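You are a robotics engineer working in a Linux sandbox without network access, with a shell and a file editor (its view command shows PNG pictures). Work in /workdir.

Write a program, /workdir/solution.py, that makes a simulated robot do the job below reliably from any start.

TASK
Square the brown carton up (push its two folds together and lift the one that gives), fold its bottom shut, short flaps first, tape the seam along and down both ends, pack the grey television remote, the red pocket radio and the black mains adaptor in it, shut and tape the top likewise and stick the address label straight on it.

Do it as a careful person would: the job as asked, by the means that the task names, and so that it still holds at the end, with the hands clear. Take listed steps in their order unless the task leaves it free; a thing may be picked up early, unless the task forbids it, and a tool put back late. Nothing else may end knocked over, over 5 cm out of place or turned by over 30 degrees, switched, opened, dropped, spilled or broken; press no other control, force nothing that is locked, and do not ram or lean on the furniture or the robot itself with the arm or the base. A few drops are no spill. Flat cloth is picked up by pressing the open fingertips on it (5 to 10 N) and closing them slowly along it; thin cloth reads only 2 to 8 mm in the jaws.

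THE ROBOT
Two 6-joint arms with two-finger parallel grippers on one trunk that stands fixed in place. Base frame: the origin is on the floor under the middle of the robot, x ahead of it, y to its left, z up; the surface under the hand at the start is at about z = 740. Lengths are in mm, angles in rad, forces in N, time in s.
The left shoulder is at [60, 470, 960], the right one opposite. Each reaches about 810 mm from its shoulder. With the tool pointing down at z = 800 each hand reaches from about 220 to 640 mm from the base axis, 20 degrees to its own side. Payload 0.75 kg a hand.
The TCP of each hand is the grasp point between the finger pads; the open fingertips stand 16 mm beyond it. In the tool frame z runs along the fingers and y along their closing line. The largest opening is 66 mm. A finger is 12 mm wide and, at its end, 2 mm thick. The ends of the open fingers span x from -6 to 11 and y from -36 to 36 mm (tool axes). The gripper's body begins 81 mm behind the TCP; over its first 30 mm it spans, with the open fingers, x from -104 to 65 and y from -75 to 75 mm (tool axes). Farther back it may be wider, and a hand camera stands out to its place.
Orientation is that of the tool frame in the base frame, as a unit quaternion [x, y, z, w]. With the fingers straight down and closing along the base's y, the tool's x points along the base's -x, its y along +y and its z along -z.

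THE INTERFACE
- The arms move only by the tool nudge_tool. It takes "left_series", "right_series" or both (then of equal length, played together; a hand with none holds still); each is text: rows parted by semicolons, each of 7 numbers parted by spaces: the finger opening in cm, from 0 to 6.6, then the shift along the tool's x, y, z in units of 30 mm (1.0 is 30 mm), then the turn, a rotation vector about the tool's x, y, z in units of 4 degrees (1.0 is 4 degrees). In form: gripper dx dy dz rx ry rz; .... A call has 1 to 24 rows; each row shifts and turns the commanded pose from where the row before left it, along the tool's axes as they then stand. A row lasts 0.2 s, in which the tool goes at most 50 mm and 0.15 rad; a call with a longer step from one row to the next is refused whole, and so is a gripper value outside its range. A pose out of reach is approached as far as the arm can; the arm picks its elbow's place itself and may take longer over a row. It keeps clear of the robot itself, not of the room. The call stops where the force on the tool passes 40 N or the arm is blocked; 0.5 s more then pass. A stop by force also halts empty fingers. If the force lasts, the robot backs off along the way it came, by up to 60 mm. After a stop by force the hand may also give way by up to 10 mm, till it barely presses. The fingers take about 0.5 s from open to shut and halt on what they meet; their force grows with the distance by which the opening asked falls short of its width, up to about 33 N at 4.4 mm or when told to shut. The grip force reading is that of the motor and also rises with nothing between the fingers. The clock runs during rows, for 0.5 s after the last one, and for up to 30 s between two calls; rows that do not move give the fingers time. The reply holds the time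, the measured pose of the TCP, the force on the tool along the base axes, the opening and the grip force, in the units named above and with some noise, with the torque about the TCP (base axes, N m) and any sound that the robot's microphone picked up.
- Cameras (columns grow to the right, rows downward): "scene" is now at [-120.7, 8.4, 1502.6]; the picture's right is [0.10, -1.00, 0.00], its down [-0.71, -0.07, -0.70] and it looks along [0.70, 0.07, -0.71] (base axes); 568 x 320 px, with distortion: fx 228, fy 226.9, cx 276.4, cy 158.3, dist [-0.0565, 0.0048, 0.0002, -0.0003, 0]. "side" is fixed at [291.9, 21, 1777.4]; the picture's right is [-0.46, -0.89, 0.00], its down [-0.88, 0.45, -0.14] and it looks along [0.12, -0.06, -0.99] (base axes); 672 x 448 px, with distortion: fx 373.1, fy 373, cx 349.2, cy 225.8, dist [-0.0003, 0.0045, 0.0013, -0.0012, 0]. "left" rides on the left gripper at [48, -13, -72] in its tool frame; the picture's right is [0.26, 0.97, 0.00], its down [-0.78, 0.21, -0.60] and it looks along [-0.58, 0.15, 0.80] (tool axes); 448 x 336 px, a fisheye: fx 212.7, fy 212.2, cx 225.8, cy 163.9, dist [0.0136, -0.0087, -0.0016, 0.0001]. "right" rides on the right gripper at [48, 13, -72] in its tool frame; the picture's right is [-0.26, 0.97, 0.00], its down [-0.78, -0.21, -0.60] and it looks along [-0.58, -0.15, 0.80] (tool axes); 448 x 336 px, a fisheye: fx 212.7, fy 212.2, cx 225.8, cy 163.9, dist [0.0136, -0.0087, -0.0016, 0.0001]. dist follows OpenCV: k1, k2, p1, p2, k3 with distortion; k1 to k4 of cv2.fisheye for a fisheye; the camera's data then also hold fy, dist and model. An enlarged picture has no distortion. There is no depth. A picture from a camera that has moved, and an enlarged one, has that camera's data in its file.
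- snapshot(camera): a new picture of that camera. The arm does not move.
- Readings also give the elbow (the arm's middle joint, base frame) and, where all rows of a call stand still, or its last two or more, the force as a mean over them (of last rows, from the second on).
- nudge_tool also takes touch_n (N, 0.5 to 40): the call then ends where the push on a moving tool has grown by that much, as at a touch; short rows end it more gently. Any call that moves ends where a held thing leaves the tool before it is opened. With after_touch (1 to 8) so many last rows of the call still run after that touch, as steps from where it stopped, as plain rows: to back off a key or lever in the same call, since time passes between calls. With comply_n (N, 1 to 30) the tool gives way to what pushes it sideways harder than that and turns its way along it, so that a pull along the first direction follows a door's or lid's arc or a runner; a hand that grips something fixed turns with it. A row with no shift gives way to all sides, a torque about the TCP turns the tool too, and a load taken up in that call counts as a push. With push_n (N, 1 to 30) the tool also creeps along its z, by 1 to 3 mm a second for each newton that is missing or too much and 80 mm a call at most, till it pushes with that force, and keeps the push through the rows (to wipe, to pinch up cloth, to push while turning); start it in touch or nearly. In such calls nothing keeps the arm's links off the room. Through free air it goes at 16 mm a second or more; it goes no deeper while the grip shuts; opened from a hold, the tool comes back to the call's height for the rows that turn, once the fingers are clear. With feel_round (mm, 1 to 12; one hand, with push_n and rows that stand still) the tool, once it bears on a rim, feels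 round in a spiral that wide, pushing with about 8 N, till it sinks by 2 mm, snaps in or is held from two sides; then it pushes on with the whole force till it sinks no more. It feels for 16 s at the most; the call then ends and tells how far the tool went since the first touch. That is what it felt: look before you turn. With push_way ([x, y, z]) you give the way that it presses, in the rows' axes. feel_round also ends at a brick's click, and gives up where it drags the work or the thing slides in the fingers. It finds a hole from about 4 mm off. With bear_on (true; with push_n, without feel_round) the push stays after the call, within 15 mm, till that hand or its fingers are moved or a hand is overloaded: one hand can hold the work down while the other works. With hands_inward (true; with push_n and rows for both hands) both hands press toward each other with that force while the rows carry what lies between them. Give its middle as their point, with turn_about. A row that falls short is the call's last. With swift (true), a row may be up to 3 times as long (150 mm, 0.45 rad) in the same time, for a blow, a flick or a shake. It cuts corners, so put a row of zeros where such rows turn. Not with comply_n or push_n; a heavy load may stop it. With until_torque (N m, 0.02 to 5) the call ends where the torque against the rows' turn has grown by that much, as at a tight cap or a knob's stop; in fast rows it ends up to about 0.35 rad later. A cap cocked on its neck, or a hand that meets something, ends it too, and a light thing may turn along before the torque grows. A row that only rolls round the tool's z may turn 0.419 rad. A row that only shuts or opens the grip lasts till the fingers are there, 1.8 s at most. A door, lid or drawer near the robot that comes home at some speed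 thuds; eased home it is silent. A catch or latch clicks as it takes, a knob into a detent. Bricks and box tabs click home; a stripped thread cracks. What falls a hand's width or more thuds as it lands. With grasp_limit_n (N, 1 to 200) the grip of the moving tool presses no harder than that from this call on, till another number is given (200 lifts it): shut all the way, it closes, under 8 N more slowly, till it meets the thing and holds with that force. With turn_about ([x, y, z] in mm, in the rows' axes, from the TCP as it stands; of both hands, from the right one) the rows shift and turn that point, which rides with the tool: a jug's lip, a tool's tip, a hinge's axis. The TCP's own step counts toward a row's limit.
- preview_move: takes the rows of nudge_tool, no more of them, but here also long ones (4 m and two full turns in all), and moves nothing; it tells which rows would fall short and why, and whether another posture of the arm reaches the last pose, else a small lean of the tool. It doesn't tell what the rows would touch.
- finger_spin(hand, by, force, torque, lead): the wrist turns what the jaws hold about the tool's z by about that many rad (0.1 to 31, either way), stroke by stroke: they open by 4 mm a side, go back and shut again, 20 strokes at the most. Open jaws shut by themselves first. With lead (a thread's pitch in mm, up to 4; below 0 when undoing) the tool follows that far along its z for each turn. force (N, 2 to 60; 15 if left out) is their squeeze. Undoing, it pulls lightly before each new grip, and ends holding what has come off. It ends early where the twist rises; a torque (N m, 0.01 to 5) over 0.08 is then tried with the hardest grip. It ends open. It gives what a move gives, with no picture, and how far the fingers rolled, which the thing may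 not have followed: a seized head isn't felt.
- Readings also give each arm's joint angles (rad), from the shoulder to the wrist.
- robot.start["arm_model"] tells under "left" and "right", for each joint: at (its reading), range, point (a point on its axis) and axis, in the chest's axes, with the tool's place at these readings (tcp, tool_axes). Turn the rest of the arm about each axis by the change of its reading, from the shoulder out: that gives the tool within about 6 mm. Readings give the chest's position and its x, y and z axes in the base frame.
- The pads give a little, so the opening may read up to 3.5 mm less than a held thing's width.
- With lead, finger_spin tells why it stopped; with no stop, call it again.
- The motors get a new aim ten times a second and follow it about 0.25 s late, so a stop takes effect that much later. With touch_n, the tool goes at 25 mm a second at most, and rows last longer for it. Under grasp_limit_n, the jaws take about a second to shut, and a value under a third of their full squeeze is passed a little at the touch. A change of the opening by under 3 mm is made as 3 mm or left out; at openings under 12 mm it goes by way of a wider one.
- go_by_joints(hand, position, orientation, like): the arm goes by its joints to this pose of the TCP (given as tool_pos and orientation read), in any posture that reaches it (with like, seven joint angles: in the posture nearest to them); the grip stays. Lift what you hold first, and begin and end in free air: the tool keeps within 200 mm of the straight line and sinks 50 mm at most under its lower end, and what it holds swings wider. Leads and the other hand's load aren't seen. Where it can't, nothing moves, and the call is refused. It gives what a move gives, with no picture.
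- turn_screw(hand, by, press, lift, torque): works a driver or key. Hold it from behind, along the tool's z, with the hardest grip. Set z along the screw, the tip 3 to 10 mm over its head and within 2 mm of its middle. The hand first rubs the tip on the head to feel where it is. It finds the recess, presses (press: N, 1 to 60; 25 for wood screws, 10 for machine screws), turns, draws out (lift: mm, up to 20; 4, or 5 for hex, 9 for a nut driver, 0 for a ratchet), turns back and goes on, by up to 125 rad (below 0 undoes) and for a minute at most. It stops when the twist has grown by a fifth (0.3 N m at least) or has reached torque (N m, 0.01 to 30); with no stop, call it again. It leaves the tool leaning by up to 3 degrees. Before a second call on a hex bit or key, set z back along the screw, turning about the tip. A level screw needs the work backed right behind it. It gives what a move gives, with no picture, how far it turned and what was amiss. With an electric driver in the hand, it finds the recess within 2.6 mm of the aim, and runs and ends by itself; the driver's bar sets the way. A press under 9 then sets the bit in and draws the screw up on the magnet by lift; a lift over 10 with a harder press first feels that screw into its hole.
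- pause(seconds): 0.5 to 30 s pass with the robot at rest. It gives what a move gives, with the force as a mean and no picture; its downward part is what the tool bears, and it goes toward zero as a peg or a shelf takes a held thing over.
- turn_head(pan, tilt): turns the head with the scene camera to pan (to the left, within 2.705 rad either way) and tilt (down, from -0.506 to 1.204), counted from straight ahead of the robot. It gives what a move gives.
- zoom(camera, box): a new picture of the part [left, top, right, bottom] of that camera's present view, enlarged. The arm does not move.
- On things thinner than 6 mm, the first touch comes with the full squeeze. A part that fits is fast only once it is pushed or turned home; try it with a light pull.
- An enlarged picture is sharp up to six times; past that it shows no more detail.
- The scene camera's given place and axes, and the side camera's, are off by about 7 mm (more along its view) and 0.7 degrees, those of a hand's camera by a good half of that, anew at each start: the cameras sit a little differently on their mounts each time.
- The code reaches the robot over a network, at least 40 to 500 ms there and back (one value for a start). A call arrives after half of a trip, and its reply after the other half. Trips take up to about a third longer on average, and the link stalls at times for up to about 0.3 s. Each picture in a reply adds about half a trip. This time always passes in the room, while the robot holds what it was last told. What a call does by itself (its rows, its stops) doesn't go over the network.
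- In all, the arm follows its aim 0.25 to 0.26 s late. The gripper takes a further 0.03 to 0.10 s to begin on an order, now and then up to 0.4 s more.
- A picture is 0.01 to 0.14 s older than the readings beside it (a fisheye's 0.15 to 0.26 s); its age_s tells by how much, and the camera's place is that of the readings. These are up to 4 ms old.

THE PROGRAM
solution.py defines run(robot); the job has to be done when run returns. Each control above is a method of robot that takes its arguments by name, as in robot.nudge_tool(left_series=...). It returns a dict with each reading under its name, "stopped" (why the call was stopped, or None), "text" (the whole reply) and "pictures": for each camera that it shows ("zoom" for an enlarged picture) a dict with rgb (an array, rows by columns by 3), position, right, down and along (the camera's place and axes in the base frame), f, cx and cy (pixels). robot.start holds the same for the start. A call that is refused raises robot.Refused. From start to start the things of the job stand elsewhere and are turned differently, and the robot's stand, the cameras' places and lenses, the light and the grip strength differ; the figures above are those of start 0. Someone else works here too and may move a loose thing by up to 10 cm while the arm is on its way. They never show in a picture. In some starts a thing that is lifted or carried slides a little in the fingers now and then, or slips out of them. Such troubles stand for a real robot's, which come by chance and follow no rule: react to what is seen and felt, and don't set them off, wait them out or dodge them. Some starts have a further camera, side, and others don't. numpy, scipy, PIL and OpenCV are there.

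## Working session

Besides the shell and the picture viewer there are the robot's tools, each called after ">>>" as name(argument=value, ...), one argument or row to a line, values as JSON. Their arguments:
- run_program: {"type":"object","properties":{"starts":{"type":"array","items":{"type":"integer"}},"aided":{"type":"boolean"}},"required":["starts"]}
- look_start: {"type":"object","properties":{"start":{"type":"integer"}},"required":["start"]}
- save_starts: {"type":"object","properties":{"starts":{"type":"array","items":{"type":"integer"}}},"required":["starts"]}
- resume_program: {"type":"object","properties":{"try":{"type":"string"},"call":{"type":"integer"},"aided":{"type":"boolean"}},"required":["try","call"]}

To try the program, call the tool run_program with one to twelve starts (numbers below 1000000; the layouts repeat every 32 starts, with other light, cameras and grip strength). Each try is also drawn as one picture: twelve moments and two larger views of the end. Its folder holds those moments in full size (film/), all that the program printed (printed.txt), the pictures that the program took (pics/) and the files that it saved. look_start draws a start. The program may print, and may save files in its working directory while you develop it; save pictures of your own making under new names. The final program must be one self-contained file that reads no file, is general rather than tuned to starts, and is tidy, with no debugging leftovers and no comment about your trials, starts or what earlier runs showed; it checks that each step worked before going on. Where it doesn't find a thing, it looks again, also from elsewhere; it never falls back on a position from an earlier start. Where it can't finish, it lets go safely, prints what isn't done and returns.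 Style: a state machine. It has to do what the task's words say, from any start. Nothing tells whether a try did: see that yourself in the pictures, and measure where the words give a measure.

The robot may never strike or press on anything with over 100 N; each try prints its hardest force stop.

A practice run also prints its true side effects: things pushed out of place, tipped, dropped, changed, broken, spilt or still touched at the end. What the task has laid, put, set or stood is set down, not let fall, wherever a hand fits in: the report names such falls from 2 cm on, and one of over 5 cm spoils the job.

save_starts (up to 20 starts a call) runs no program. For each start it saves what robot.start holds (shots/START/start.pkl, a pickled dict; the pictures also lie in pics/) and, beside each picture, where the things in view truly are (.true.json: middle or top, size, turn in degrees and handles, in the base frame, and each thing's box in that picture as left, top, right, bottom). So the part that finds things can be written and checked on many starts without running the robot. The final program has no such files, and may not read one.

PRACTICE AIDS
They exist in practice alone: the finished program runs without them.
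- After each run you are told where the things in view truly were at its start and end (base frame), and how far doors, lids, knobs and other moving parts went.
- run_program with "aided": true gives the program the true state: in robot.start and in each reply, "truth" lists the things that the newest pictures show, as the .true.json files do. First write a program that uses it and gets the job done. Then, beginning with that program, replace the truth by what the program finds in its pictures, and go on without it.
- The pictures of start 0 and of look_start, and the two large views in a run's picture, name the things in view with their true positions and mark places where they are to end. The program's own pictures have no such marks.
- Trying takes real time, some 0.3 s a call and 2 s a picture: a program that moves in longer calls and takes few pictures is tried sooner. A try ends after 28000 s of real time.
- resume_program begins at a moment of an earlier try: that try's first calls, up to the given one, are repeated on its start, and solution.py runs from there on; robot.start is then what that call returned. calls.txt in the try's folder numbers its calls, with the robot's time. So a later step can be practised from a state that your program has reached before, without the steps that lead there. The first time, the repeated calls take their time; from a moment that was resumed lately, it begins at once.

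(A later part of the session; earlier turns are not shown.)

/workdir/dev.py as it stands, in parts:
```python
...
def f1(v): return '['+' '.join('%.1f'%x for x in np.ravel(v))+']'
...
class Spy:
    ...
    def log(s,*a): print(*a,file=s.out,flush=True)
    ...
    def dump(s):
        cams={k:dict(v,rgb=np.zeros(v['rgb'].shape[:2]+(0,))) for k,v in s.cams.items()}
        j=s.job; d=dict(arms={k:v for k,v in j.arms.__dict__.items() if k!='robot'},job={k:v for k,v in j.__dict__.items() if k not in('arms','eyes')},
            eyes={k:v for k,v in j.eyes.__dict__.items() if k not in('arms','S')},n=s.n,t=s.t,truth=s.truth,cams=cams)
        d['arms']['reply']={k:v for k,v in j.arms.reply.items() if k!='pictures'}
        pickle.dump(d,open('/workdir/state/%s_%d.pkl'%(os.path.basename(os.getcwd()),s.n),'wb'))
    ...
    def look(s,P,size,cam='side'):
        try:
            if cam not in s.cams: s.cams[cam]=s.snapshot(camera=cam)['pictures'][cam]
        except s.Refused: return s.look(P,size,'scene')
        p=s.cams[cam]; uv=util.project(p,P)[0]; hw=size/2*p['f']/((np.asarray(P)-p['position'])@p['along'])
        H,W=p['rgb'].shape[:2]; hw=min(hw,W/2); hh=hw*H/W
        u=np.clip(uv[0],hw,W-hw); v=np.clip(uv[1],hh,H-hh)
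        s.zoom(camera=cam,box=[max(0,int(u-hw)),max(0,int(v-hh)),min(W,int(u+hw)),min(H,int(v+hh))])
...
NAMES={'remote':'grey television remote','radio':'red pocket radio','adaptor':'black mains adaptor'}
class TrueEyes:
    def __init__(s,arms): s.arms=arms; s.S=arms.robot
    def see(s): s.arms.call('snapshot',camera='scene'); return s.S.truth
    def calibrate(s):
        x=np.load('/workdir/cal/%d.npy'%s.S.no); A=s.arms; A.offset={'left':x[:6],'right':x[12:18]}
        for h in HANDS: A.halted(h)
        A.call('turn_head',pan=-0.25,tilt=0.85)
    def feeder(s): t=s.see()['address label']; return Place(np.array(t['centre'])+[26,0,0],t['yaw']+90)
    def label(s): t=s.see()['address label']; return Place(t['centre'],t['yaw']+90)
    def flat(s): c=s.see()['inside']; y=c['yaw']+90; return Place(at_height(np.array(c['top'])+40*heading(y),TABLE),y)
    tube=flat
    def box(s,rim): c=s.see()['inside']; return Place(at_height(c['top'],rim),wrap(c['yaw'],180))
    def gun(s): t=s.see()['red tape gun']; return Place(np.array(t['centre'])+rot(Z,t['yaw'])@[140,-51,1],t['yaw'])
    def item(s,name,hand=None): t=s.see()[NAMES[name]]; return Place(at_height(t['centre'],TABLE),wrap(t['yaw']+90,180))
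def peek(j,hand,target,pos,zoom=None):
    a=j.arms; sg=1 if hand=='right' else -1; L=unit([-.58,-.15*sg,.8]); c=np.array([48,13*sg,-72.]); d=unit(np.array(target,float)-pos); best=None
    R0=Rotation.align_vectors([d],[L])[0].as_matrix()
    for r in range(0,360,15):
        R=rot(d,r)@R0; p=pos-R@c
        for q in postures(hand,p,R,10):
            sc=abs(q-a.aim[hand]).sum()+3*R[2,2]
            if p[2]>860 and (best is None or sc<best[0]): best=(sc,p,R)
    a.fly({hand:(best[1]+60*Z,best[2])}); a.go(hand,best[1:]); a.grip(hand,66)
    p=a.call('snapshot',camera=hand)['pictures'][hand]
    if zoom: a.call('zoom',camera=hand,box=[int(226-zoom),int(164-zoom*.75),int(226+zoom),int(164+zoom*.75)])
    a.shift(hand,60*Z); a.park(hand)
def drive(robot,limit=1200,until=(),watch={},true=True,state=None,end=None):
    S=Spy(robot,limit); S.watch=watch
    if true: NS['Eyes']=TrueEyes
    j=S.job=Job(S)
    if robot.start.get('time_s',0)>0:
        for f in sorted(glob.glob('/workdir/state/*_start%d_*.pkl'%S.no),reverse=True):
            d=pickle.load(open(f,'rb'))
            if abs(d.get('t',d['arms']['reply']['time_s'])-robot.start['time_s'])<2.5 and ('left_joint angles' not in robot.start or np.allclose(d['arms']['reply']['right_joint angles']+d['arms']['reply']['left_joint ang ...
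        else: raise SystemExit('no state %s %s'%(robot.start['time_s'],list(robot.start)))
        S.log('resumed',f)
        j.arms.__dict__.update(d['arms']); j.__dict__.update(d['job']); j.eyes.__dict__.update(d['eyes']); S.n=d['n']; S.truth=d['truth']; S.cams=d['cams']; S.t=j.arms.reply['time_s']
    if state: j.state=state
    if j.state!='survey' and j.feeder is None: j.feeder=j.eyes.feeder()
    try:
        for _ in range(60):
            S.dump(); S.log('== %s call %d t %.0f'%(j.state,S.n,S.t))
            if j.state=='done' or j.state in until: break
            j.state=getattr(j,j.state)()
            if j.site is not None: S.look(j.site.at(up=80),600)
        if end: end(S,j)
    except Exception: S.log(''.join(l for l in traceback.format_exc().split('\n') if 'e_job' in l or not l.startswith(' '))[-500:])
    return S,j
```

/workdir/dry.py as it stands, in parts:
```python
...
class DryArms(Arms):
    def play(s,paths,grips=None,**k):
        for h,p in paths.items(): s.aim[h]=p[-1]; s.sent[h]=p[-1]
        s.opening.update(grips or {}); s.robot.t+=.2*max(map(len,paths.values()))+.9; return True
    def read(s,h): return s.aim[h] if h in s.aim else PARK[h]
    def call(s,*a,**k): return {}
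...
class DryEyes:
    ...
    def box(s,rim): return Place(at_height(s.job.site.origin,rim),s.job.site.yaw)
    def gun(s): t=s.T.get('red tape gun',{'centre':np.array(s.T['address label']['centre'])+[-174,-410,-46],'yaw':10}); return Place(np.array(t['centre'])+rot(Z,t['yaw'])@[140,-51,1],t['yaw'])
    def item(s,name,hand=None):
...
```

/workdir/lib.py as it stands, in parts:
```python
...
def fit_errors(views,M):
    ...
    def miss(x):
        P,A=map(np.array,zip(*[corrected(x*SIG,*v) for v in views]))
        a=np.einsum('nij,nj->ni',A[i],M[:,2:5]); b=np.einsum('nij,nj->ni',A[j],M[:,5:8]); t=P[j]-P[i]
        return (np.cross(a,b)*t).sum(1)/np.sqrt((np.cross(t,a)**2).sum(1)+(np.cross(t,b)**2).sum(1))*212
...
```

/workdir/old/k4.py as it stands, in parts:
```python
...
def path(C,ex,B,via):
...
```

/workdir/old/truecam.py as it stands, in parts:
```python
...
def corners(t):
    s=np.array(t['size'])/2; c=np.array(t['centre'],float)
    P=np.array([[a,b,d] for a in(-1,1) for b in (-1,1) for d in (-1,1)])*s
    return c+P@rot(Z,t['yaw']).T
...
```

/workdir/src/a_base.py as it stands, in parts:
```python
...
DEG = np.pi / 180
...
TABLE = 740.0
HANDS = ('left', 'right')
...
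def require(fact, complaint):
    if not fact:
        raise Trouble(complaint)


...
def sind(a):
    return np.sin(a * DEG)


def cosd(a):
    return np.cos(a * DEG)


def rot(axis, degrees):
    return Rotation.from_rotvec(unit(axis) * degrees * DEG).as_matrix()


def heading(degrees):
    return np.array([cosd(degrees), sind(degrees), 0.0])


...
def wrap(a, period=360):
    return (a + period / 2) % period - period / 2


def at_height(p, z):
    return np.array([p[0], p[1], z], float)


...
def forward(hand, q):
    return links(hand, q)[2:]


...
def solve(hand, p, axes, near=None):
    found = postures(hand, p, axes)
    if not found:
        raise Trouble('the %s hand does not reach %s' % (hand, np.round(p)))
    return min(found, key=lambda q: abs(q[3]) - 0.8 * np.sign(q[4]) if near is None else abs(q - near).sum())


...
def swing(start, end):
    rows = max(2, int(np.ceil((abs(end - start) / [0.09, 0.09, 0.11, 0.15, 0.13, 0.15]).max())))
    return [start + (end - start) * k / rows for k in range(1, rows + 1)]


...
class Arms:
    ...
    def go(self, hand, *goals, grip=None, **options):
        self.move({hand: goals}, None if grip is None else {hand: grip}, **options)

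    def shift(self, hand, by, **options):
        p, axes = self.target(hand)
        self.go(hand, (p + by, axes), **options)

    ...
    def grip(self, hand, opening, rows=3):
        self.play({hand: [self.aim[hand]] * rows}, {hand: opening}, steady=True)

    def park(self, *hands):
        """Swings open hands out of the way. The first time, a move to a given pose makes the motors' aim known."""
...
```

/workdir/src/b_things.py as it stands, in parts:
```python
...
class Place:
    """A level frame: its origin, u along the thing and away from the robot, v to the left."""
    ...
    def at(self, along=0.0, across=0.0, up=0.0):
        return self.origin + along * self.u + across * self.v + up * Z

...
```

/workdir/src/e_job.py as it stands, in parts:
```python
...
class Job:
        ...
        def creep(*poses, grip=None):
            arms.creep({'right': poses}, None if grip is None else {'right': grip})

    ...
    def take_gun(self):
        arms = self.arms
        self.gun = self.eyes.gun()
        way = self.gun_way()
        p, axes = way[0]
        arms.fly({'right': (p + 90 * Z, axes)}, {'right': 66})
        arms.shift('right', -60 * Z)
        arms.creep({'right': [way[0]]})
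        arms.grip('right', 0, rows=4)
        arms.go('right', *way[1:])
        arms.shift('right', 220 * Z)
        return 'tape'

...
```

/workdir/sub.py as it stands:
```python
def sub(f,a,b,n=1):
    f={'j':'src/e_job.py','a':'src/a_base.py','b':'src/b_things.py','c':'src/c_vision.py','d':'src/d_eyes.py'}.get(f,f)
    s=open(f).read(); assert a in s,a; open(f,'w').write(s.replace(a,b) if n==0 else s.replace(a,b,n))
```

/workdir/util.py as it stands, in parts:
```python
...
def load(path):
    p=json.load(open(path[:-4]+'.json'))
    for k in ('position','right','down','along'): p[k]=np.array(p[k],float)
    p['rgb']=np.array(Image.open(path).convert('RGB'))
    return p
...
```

View /workdir/m.png

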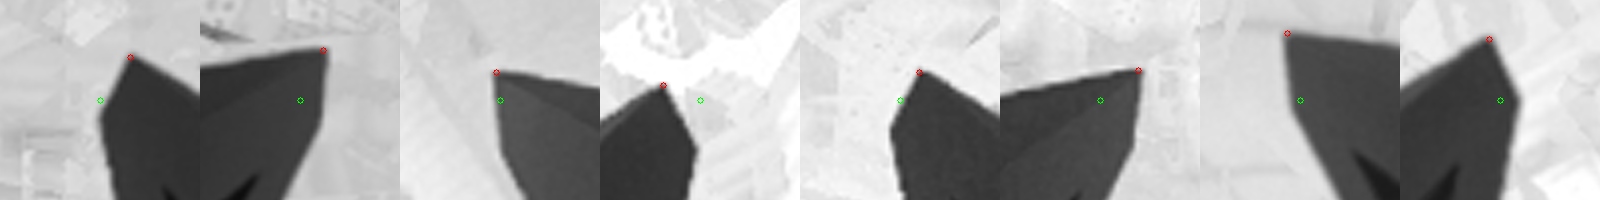

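```bash
cd /workdir && cat > src/c_vision.py <<'E'


# ---------------------------------------------------------------- pictures

class View:
    """A picture and its camera: a fisheye, or a pinhole for an enlarged picture."""

    def __init__(self, picture, camera, joints=None):
        self.rgb, self.camera, self.joints = np.asarray(picture['rgb']), camera, joints
        self.focal = np.array([picture['f'], picture.get('fy', picture['f'])])
        self.centre = np.array([picture['cx'], picture['cy']])
        self.bulge = np.r_[picture['dist'][::-1], 1] if picture.get('model') == 'fisheye' else None
        self.given = np.array(picture['position'], float), np.array([picture[k] for k in ('right', 'down', 'along')], float).T
        self.position, self.axes = self.given
        self.slopes = {}

    def correct(self, errors):
        """Puts the camera where it truly was, given its shift, its turn and, on a hand, the joints' offsets."""
        error = errors[self.camera]
        position, axes = self.given
        turn = Rotation.from_rotvec(error[3:6]).as_matrix()
        if self.joints is None:
            self.position, self.axes = position + error[:3], turn @ axes
        else:
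            (p0, a0), (p1, a1) = forward(self.camera, self.joints), forward(self.camera, self.joints + error[6:])
            self.position, self.axes = p1 + a1 @ (a0.T @ (position - p0) + error[:3]), a1 @ turn @ a0.T @ axes
        return self

    def pixels(self, points):
        seen = (points - self.position) @ self.axes
        if self.bulge is None:
            return seen[..., :2] / seen[..., 2:] * self.focal + self.centre
        off = np.linalg.norm(seen[..., :2], axis=-1, keepdims=True) + 1e-9
        angle = np.arctan2(off, seen[..., 2:])
        return seen[..., :2] / off * angle * np.polyval(self.bulge, angle**2) * self.focal + self.centre

    def rays(self, pixels):
        """Unit directions in the camera's own axes."""
        flat = (pixels - self.centre) / self.focal
        off = np.linalg.norm(flat, axis=1, keepdims=True) + 1e-9
        angle = np.arctan(off) if self.bulge is None else off
        for _ in range(0 if self.bulge is None else 8):
            angle = off / np.polyval(self.bulge, angle**2)
        return np.c_[flat / off * np.sin(angle), np.cos(angle)]

    def colours(self, points):
        """What the picture shows at a grid of points; black outside it."""
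        pixels = self.pixels(points).astype(np.float32)
        return cv2.remap(self.rgb, pixels[..., 0], pixels[..., 1], cv2.INTER_LINEAR).astype(float)

    def edges(self, pieces, blur):
        """From 0 to 1, how clearly an edge runs along each straight piece, given by its two ends."""
        if blur not in self.slopes:
            fine = cv2.resize(np.log(self.rgb.astype(np.float32) + 25), None, fx=2, fy=2, interpolation=cv2.INTER_CUBIC)
            fine = cv2.GaussianBlur(fine, (0, 0), 2 * blur)
            slope = np.stack(np.gradient(fine, axis=(1, 0)), 2) * 5 * np.hypot(blur, 0.8)
            self.slopes[blur] = np.pad(slope[1:-1, 1:-1], ((1, 1), (1, 1), (0, 0), (0, 0)))
        slope = self.slopes[blur]
        ends = (2 * self.pixels(pieces) + 1).astype(np.float32)
        run = ends[..., 1, :] - ends[..., 0, :]
        mean = 0
        for part in 0.1, 0.3, 0.5, 0.7, 0.9:
            spot = np.clip((ends[..., 0, :] + part * run).astype(int), 0, np.array(slope.shape[1::-1]) - 1)
            mean = mean + slope[spot[..., 1], spot[..., 0]] / 5
        run = (run / (np.linalg.norm(run, axis=-1, keepdims=True) + 1e-6))[..., None]
        across = np.linalg.norm(mean[..., 0, :] * run[..., 1, :] - mean[..., 1, :] * run[..., 0, :], axis=-1)
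        along = np.linalg.norm((mean * run).sum(-2), axis=-1)
        strength = np.maximum(0, across - along)
        return strength / (strength + 0.15)


# ---------------------------------------------------------------- self-calibration

HAND_ERROR = np.r_[4, 4, 4, np.array([0.5, 0.5, 0.5, 1.2, 0.5, 0.7, 3, 3, 3]) * DEG]
USUAL_ERROR = np.r_[HAND_ERROR, HAND_ERROR, 7, 7, 7, np.full(3, 0.7 * DEG)]


def matches(views):
    """Rows of two views' numbers and the rays along which they see the same detail."""
    sift, features, found = cv2.SIFT_create(1200, contrastThreshold=0.02), [], []
    for view in views:
        points, looks = sift.detectAndCompute(cv2.cvtColor(view.rgb, cv2.COLOR_RGB2GRAY), None)
        require(len(points) > 1, 'the %s camera shows nothing' % view.camera)
        pixels = np.array([point.pt for point in points]) - 0.25
        features.append((pixels, np.sqrt(looks / looks.sum(1, keepdims=True)), view.rays(pixels)))
    for i, j in itertools.combinations(range(len(views)), 2):
        (pixels_a, looks_a, rays_a), (pixels_b, looks_b, rays_b) = features[i], features[j]
        base = views[j].position - views[i].position
        if np.linalg.norm(base) < 20:
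            continue
        alike = looks_a @ looks_b.T
        two = np.argpartition(-alike, 1, 1)[:, :2]
        apart, partner = np.sqrt(2 - 2 * np.take_along_axis(alike, two, 1).clip(max=1)), two[:, 0]
        sure = (apart[:, 0] < 0.75 * apart[:, 1]) & (alike.argmax(0)[partner] == np.arange(len(alike)))
        if views[i].camera == views[j].camera:
            sure &= np.linalg.norm(pixels_a - pixels_b[partner], axis=1) > 4
        rays_a, rays_b = rays_a[sure], rays_b[partner[sure]]
        a, b = rays_a @ views[i].axes.T, rays_b @ views[j].axes.T
        cos = (a * b).sum(1)
        depth = np.array([a @ base - cos * (b @ base), cos * (a @ base) - b @ base]) / (1 - cos**2 + 1e-9)
        gap = np.linalg.norm(depth[0, :, None] * a - depth[1, :, None] * b - base, axis=1)
        meet = (depth.min(0) > 120) & (depth.max(0) < 1500) & (gap < 15 + 0.14 * depth.min(0))
        found.append(np.c_[np.tile([i, j], (meet.sum(), 1)), rays_a[meet], rays_b[meet]])
    return np.vstack(found)


def camera_errors(views):
    """The errors of joints and camera mounts with which the rays meet best, and how many pairs then do."""
    pairs = matches(views)
    i, j = pairs[:, :2].T.astype(int)

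    def errors(x):
        return dict(zip(HANDS + ('scene',), np.split(x * USUAL_ERROR, (12, 24))))

    def misses(x):
        for view in views:
            view.correct(errors(x))
        places, axes = np.array([view.position for view in views]), np.array([view.axes for view in views])
        a, b = np.einsum('nij,nj->ni', axes[i], pairs[:, 2:5]), np.einsum('nij,nj->ni', axes[j], pairs[:, 5:])
        base = places[j] - places[i]
        return 212 * (np.cross(a, b) * base).sum(1) / np.sqrt((np.cross(base, a)**2 + np.cross(base, b)**2).sum(1))

    x = np.zeros(len(USUAL_ERROR))
    for scale in np.repeat([10, 4, 1.5, 0.6], 3):
        miss = misses(x)
        weight = 0.25 / (scale**2 + miss**2)
        change = np.stack([(misses(x + step) - miss) * 1000 for step in np.eye(len(x)) / 1000], 1)
        x = x - np.linalg.solve(change.T @ (change * weight[:, None]) + np.eye(len(x)), change.T @ (weight * miss) + x)
    return errors(x), (abs(misses(x)) < 1).sum()


# ---------------------------------------------------------------- outlines

def line(*corners, piece=35):
    """The straight pieces of a line through the corners."""
    pieces = []
    for a, b in zip(corners, corners[1:]):
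        points = np.linspace(a, b, max(1, round(np.linalg.norm(np.subtract(a, b)) / piece)) + 1)
        pieces += zip(points, points[1:])
    return np.array(pieces)


def rectangle(length, width, up, piece=35):
    return line(*[(length * a / 2, width * b / 2, up) for a, b in ((1, 1), (1, -1), (-1, -1), (-1, 1), (1, 1))], piece=piece)


def circle(centre, radius):
    return line(*[np.array(centre) + radius * heading(angle) for angle in range(0, 361, 30)])


def placed(pieces, poses):
    """An outline at each of the poses: x, y, z and yaw."""
    cos, sin = cosd(poses[:, 3, None, None]), sind(poses[:, 3, None, None])
    along, across, up = np.moveaxis(pieces, -1, 0)
    return np.stack([along * cos - across * sin, along * sin + across * cos, up + 0 * cos], -1) + poses[:, None, None, :3]


def match(views, pieces, poses, blur):
    return np.concatenate([np.mean([view.edges(placed(pieces, some), blur).mean(-1) for view in views], 0)
                           for some in np.array_split(poses, 1 + len(poses) // 2000)])


def nearby(pose, reach, step, turn, turn_step):
    shifts, turns = (size * np.arange(-(most // size), most // size + 1) for most, size in ((reach, step), (turn, turn_step)))
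    return pose + np.array(list(itertools.product(shifts, shifts, [0], turns)))


def locate(views, pieces, guess, reach, turn):
    """The place within reach and turn of the guess where an outline fits the pictures best, and how well it does."""
    per_mm = DEG * np.linalg.norm(pieces[..., :2], axis=-1).max()
    poses = nearby(np.r_[guess.origin, guess.yaw], reach, 4, turn, 4 / per_mm)
    scores, fits = match(views, pieces, poses, 2), []
    for _ in range(5):
        pose = poses[scores.argmax()]
        scores[(abs(poses - pose) < [7, 7, 1, 7 / per_mm]).all(1)] = 0
        for step, blur in (1.2, 1.2), (0.4, 0.7):
            close = nearby(pose, 3.1 * step, step, 3.1 * step / per_mm, step / per_mm)
            fine = match(views, pieces, close, blur)
            pose = close[fine.argmax()]
        fits.append((fine.max(), *pose))
    score, *origin, yaw = max(fits)
    return Place(origin, yaw), score
E
cat > t.py <<'E'
from dev import *
L=pickle.load(open('layouts.pkl','rb'))
for f in sorted(glob.glob('runs/*/views.pkl')):
    n=int(re.search(r'start(\d+)',f).group(1)); V=[View(p,h,q) for h,q,p in pickle.load(open(f,'rb'))]
    t0=time.time(); E,good=camera_errors(V); t1=time.time()
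    out=[]
    for name,dims,sv in (('address label',(114,76,0),14),('black mains adaptor',(76,46,15),15)):
        t=L[n][name]; g=Place(t['centre'],wrap(t['yaw']+90,180)); R=rectangle(*dims,piece=20)
        p,s=locate([V[sv]],R,g,24,10); out.append('S%s %.1f %.2f'%(f1((p.origin-g.origin)[:2]),p.yaw-g.yaw,s))
        best=max((locate(V[:14],R,Place(p.origin+dz*np.array([-1,0,1]),p.yaw),0,0)[::-1] for dz in range(-6,7,2)),key=lambda a:a[0])
        out.append('H%s %.2f |'%(f1(best[1].origin-g.origin),best[0]))
    print(n,good,'%.1f'%(t1-t0),*out)
E
time python3 t.py
```

```text
1 1180 1.5 S[2.0 0.4] 0.3 0.89 H[-1.2 1.6 2.0] 0.66 | S[-0.4 0.4] 0.5 0.90 H[-1.2 0.0 0.0] 0.56 |
13 1566 1.3 S[3.2 -8.8] -1.0 0.89 H[1.6 -7.6 2.0] 0.66 | S[4.0 -7.6] -1.0 0.86 H[-0.4 -4.4 2.0] 0.54 |
22 1636 1.5 S[2.8 1.2] 0.3 0.91 H[1.6 1.6 0.0] 0.71 | S[0.4 1.6] 1.0 0.82 H[-1.2 0.4 -2.0] 0.56 |
29 1484 1.3 S[3.6 0.8] 0.0 0.90 H[0.4 2.4 2.0] 0.64 | S[0.8 1.6] 0.5 0.85 H[-1.6 2.4 0.0] 0.53 |
26 1717 1.6 S[-8.0 1.2] 0.0 0.93 H[-6.4 2.4 -2.0] 0.68 | S[-12.4 -4.0] -1.0 0.78 H[-7.6 -0.4 -4.0] 0.59 |
4 1699 1.6 S[0.4 -1.6] -0.7 0.93 H[-0.4 -1.6 0.0] 0.67 | S[-22.8 -5.6] 0.5 0.85 H[-16.0 -6.0 -2.0] 0.42 |
0 1971 1.6 S[2.8 6.0] 0.7 0.83 H[2.0 5.6 0.0] 0.73 | S[-2.0 4.8] 0.5 0.83 H[-1.2 6.4 -2.0] 0.63 |
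19 1428 1.5 S[0.4 2.8] -0.3 0.91 H[-2.8 3.6 2.0] 0.68 | S[-2.4 2.8] 0.5 0.88 H[-7.2 3.6 2.0] 0.59 |
7 1446 1.5 S[3.2 2.8] 0.3 0.93 H[3.2 3.2 0.0] 0.68 | S[1.2 2.0] 0.0 0.81 H[2.4 3.6 -2.0] 0.48 |
real	1m15.765s
user	1m22.125s
sys	0m4.868s
```

```bash
cd /workdir && cat > src/d_eyes.py <<'E'


# ---------------------------------------------------------------- finding things

# Postures in which the hand cameras see the bench from many sides, with the wrists turned in many ways.
SURVEY = {'left': [[0.75, 0.69, 0.86, 0.07, 1.81, -0.43], [0.82, 0.71, 0.84, -0.33, 1.86, -0.97],
                   [0.12, -0.15, 2.07, 0.88, 1.42, -0.94], [0.16, -0.06, 2.2, 0.81, 0.98, -1.67],
                   [0.48, -0.3, 2.12, -0.25, 0.37, -2.18], [1.39, -0.41, 2.36, -1.02, 1.37, -0.13],
                   [1.2, 0.07, 1.9, -0.4, 1.04, 0.42]],
          'right': [[1.29, 0.09, 2.05, -0.71, 1.47, 0.67], [0.82, 0.65, 1.23, -0.66, 1.76, -0.77],
                    [-0.07, 0.18, 1.79, 0.27, 1.25, -1.79], [-0.36, -0.63, 2.7, 0.74, 0.8, -1.98],
                    [0.89, -1.07, 2.67, -0.88, 1.11, -1.15], [-0.28, -0.41, 2.06, 0.37, 1.68, -0.62],
                    [0.71, -0.39, 2.55, 0.93, 0.39, -0.2]]}
BENCH = (640, -300, 830), (600, 10, 770), (380, 20, 750), (400, -330, 750)


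class Eyes:
    """Takes pictures and finds the things in them."""

    def __init__(self, arms):
        self.arms = arms
        self.errors = dict(left=np.zeros(12), right=np.zeros(12), scene=np.zeros(6))
        self.scene = None

    def snapshot(self, camera):
        picture = self.arms.call('snapshot', camera=camera)['pictures'][camera]
        return View(picture, camera, self.arms.read(camera) if camera in HANDS else None).correct(self.errors)

    def look(self, point, size):
        """An enlarged scene picture that is about size mm wide and high at a point."""
        scene = self.scene
        half = size / 2 * scene.focal / ((point - scene.position) @ scene.axes[:, 2])
        middle = scene.pixels(np.array(point, float))
        box = np.clip(np.r_[middle - half, middle + half], 0, np.tile(scene.rgb.shape[1::-1], 2))
        picture = self.arms.call('zoom', camera='scene', box=[int(side) for side in box])['pictures']['zoom']
        return View(picture, 'scene').correct(self.errors)

    def calibrate(self):
        """Finds the joints' offsets and the cameras' true places from pictures of the bench."""
        arms, views = self.arms, []
        arms.call('turn_head', pan=-0.25, tilt=0.85)
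        for postures_ in zip(*SURVEY.values()):
            paths = {h: swing(arms.aim[h], np.array(q)) for h, q in zip(HANDS, postures_)}
            arms.play({h: path + path[-1:] * 2 for h, path in paths.items()}, dict.fromkeys(HANDS, 66))
            views += [self.snapshot(h) for h in HANDS]
        arms.park()
        self.scene = self.snapshot('scene')
        views += [self.look(point, 480) for point in BENCH]
        errors, meeting = camera_errors(views)
        require(meeting > 400, 'the pictures do not agree')
        self.errors = errors
        self.scene.correct(errors)
        for h in HANDS:
            arms.aim[h] = arms.aim[h] + errors[h][6:] - arms.offset[h]
            arms.offset[h] = errors[h][6:]
E
python3 - <<'E'
from sub import sub
s=open('dev.py').read()
i=s.index('class TrueEyes'); k=s.index('def peek')
s=s[:i]+'''RealEyes=Eyes
def keep(S,kind,views,**k):
    for v in views: v.slopes={}
    os.makedirs('data',exist_ok=True)
    pickle.dump(dict(kind=kind,views=[{a:b for a,b in v.__dict__.items()} for v in views],truth=S.truth,t=S.t,state=S.job.state,upright=S.job.upright,site=S.job.site and (S.job.site.origin,S.job.site.yaw),
        poses={h:S.job.arms.pose(h) for h in HANDS},gauge=getattr(S.job.eyes,'gauge',np.zeros(3)),start=S.no,**k),open('data/%03d_%s.pkl'%(S.n,kind),'wb'))
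def data(pattern):
    for f in sorted(glob.glob('/workdir/runs/%s.pkl'%pattern)):
        d=pickle.load(open(f,'rb')); vs=[]
        for a in d['views']: v=View.__new__(View); v.__dict__.update(a); vs.append(v)
        d['views']=vs; d['file']=f[14:]; yield d
class TrueEyes(RealEyes):
    def __init__(s,arms): RealEyes.__init__(s,arms); s.S=arms.robot; s.gauge=np.zeros(3)
    def see(s,kind,point,size,hand=None):
        v=s.snapshot(hand) if hand else s.look(np.array(point,float),size); keep(s.S,kind,[v]); s.v=v; return s.S.truth
    def calibrate(s):
        RealEyes.calibrate(s); s.see('bench',(480,-150,750),1000); t=s.S.truth['address label']; g=Place(t['centre'],t['yaw']+90)
        s.see('label',g.origin,260); p,sc=locate([s.v],rectangle(114,76,0,20),g,16,3); s.gauge=p.origin-g.origin; s.S.log('gauge',f1(s.gauge),sc,f1(s.errors['left'][6:]/DEG),f1(s.errors['right'][6:]/DEG))
    def feeder(s): t=s.S.truth['address label']; return Place(np.array(t['centre'])+s.gauge+[26,0,0],t['yaw']+90)
    def label(s): t=s.see('label',s.S.truth['address label']['centre'],260)['address label']; return Place(t['centre']+s.gauge,t['yaw']+90)
    def flat(s,kind='flat'):
        c=s.see(kind,np.array(s.S.truth['inside']['top'])+([40,-70,-70] if kind=='flat' else [40,0,0]),520)['inside']; y=c['yaw']+90; return Place(at_height(np.array(c['top'])+s.gauge+40*heading(y),TABLE),y)
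    def tube(s): return s.flat('tube')
    def box(s,rim): c=s.see('box',s.S.job.site.at(up=(rim+75-TABLE)/2),450)['inside']; return Place(at_height(c['top']+s.gauge,rim),wrap(c['yaw'],180))
    def gun(s,hand=None):
        t=s.see('gun',(s.S.truth['address label']['centre'][0]-170,-510,770),520,hand)['red tape gun']; return Place(np.array(t['centre'])+s.gauge+rot(Z,t['yaw'])@[140,-51,1],t['yaw'])
    def item(s,name,hand=None):
        t=s.see(name,s.S.truth[NAMES[name]]['centre'],300,hand)[NAMES[name]]; return Place(at_height(t['centre']+s.gauge,TABLE),wrap(t['yaw']+90,180))
'''+s[k:]
s=s.replace("            if j.site is not None: S.look(j.site.at(up=80),600)\n","""            if j.site is not None:
                S.look(j.site.at(up=80),600)
                if true and was in('return_gun','pack','press_label'): j.eyes.see('check',j.site.at(up=80),450)
""").replace("            j.state=getattr(j,j.state)()\n","            was=j.state; j.state=getattr(j,j.state)()\n")
s=s.replace("eyes={k:v for k,v in j.eyes.__dict__.items() if k not in('arms','S')}","eyes={k:v for k,v in j.eyes.__dict__.items() if k not in('arms','S','v')}")
open('dev.py','w').write(s)
sub('j',"""        arms.shift('right', -60 * Z)
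        arms.creep({'right': [way[0]]})
        arms.grip('right', 0, rows=4)
        arms.go('right', *way[1:])
        arms.shift('right', 220 * Z)
""","""        arms.shift('right', -30 * Z)
        self.eyes.gun('right')
        arms.shift('right', -30 * Z)
        arms.creep({'right': [way[0]]})
        arms.grip('right', 0, rows=4)
        arms.go('right', *way[1:])
        arms.shift('right', 220 * Z)
        self.eyes.gun('right')
""")
sub('dry.py',"def gun(s):","def gun(s,hand=None):")
E
python3 dry.py $(seq 0 31)
```

```text
0 638 [350 -195] tape0:218 right wrist cannot follow to [  20. -114. 1037.] | return_gun0:294 right ! [ 367. -492. 1120.]
1 667 [399 -195] square0:53 left ! [481. -77. 816.] | take_label1:472 right ! [615. -74. 842.]
2 655 [350 -195] square0:55 left ! [450. -21. 761.]
3 627 [395 -195] square0:53 left ! [502.  18. 816.] | take_label1:475 right ! [611. -77. 888.]
4 648 [407 -195] square0:53 left ! [469. -25. 816.] | take_label1:475 right ! [631. -91. 923.]
5 651 [373 -195] square0:53 left ! [477. -69. 816.]
6 596 [426 -195] square0:53 left ! [521. -93. 816.] | tape0:286 left ! [ 456. -113.  995.] | return_gun0:294 right ! [ 403. -498. 1114.] | turn_over0:336 left ! [ 438. -124.  816.] | tape1:286 left ! [ 456. -133.  923.] | return_gun1:294 right ! [ 422. -487. 1089.]
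7 663 [359 -195] take_label1:468 right ! [528. -18. 925.]
10 639 [405 -195] square0:53 left ! [ 429. -116.  816.] | stand0:86 right wrist cannot follow to [ 454. -196.  988.]
11 638 [350 -195] tape0:218 right wrist cannot follow to [  20. -114. 1037.] | return_gun0:294 right ! [ 367. -492. 1120.]
14 672 [356 -195] take_label1:472 right ! [569. -30. 838.]
21 504 [386 -224] square0:53 left ! [ 411. -155.  816.] | fold_long0:163 left ! [ 396. -159.  958.] | tape0:255 left ! [ 416. -161.  968.] | return_gun0:294 right ! [ 387. -498. 1114.] | tape1:286 left ! [ 416. -161.  900.] | return_gun1:294 right ! [ 409. -482. 1091.]
23 505 [375 -227] square0:53 left ! [ 425. -104.  816.] | fold_long0:163 left ! [ 384. -170.  950.] | tape0:255 left ! [ 405. -165.  968.] | return_gun0:294 right ! [ 383. -498. 1114.] | tape1:286 left ! [ 405. -165.  923.] | return_gun1:294 right ! [ 410. -477. 1093.]
24 676 [402 -195] square0:53 left ! [519. -33. 816.]
25 653 [368 -195] square0:53 left ! [476. -58. 816.]
26 679 [373 -195] square0:55 left ! [452. -31. 754.]
```

```bash
cd /workdir && cat > solution.py <<'E'
import sys; sys.path.insert(0,'/workdir')
from dev import *
def run(robot):
    drive(robot,3300)
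E
```

```text
(no output)
```

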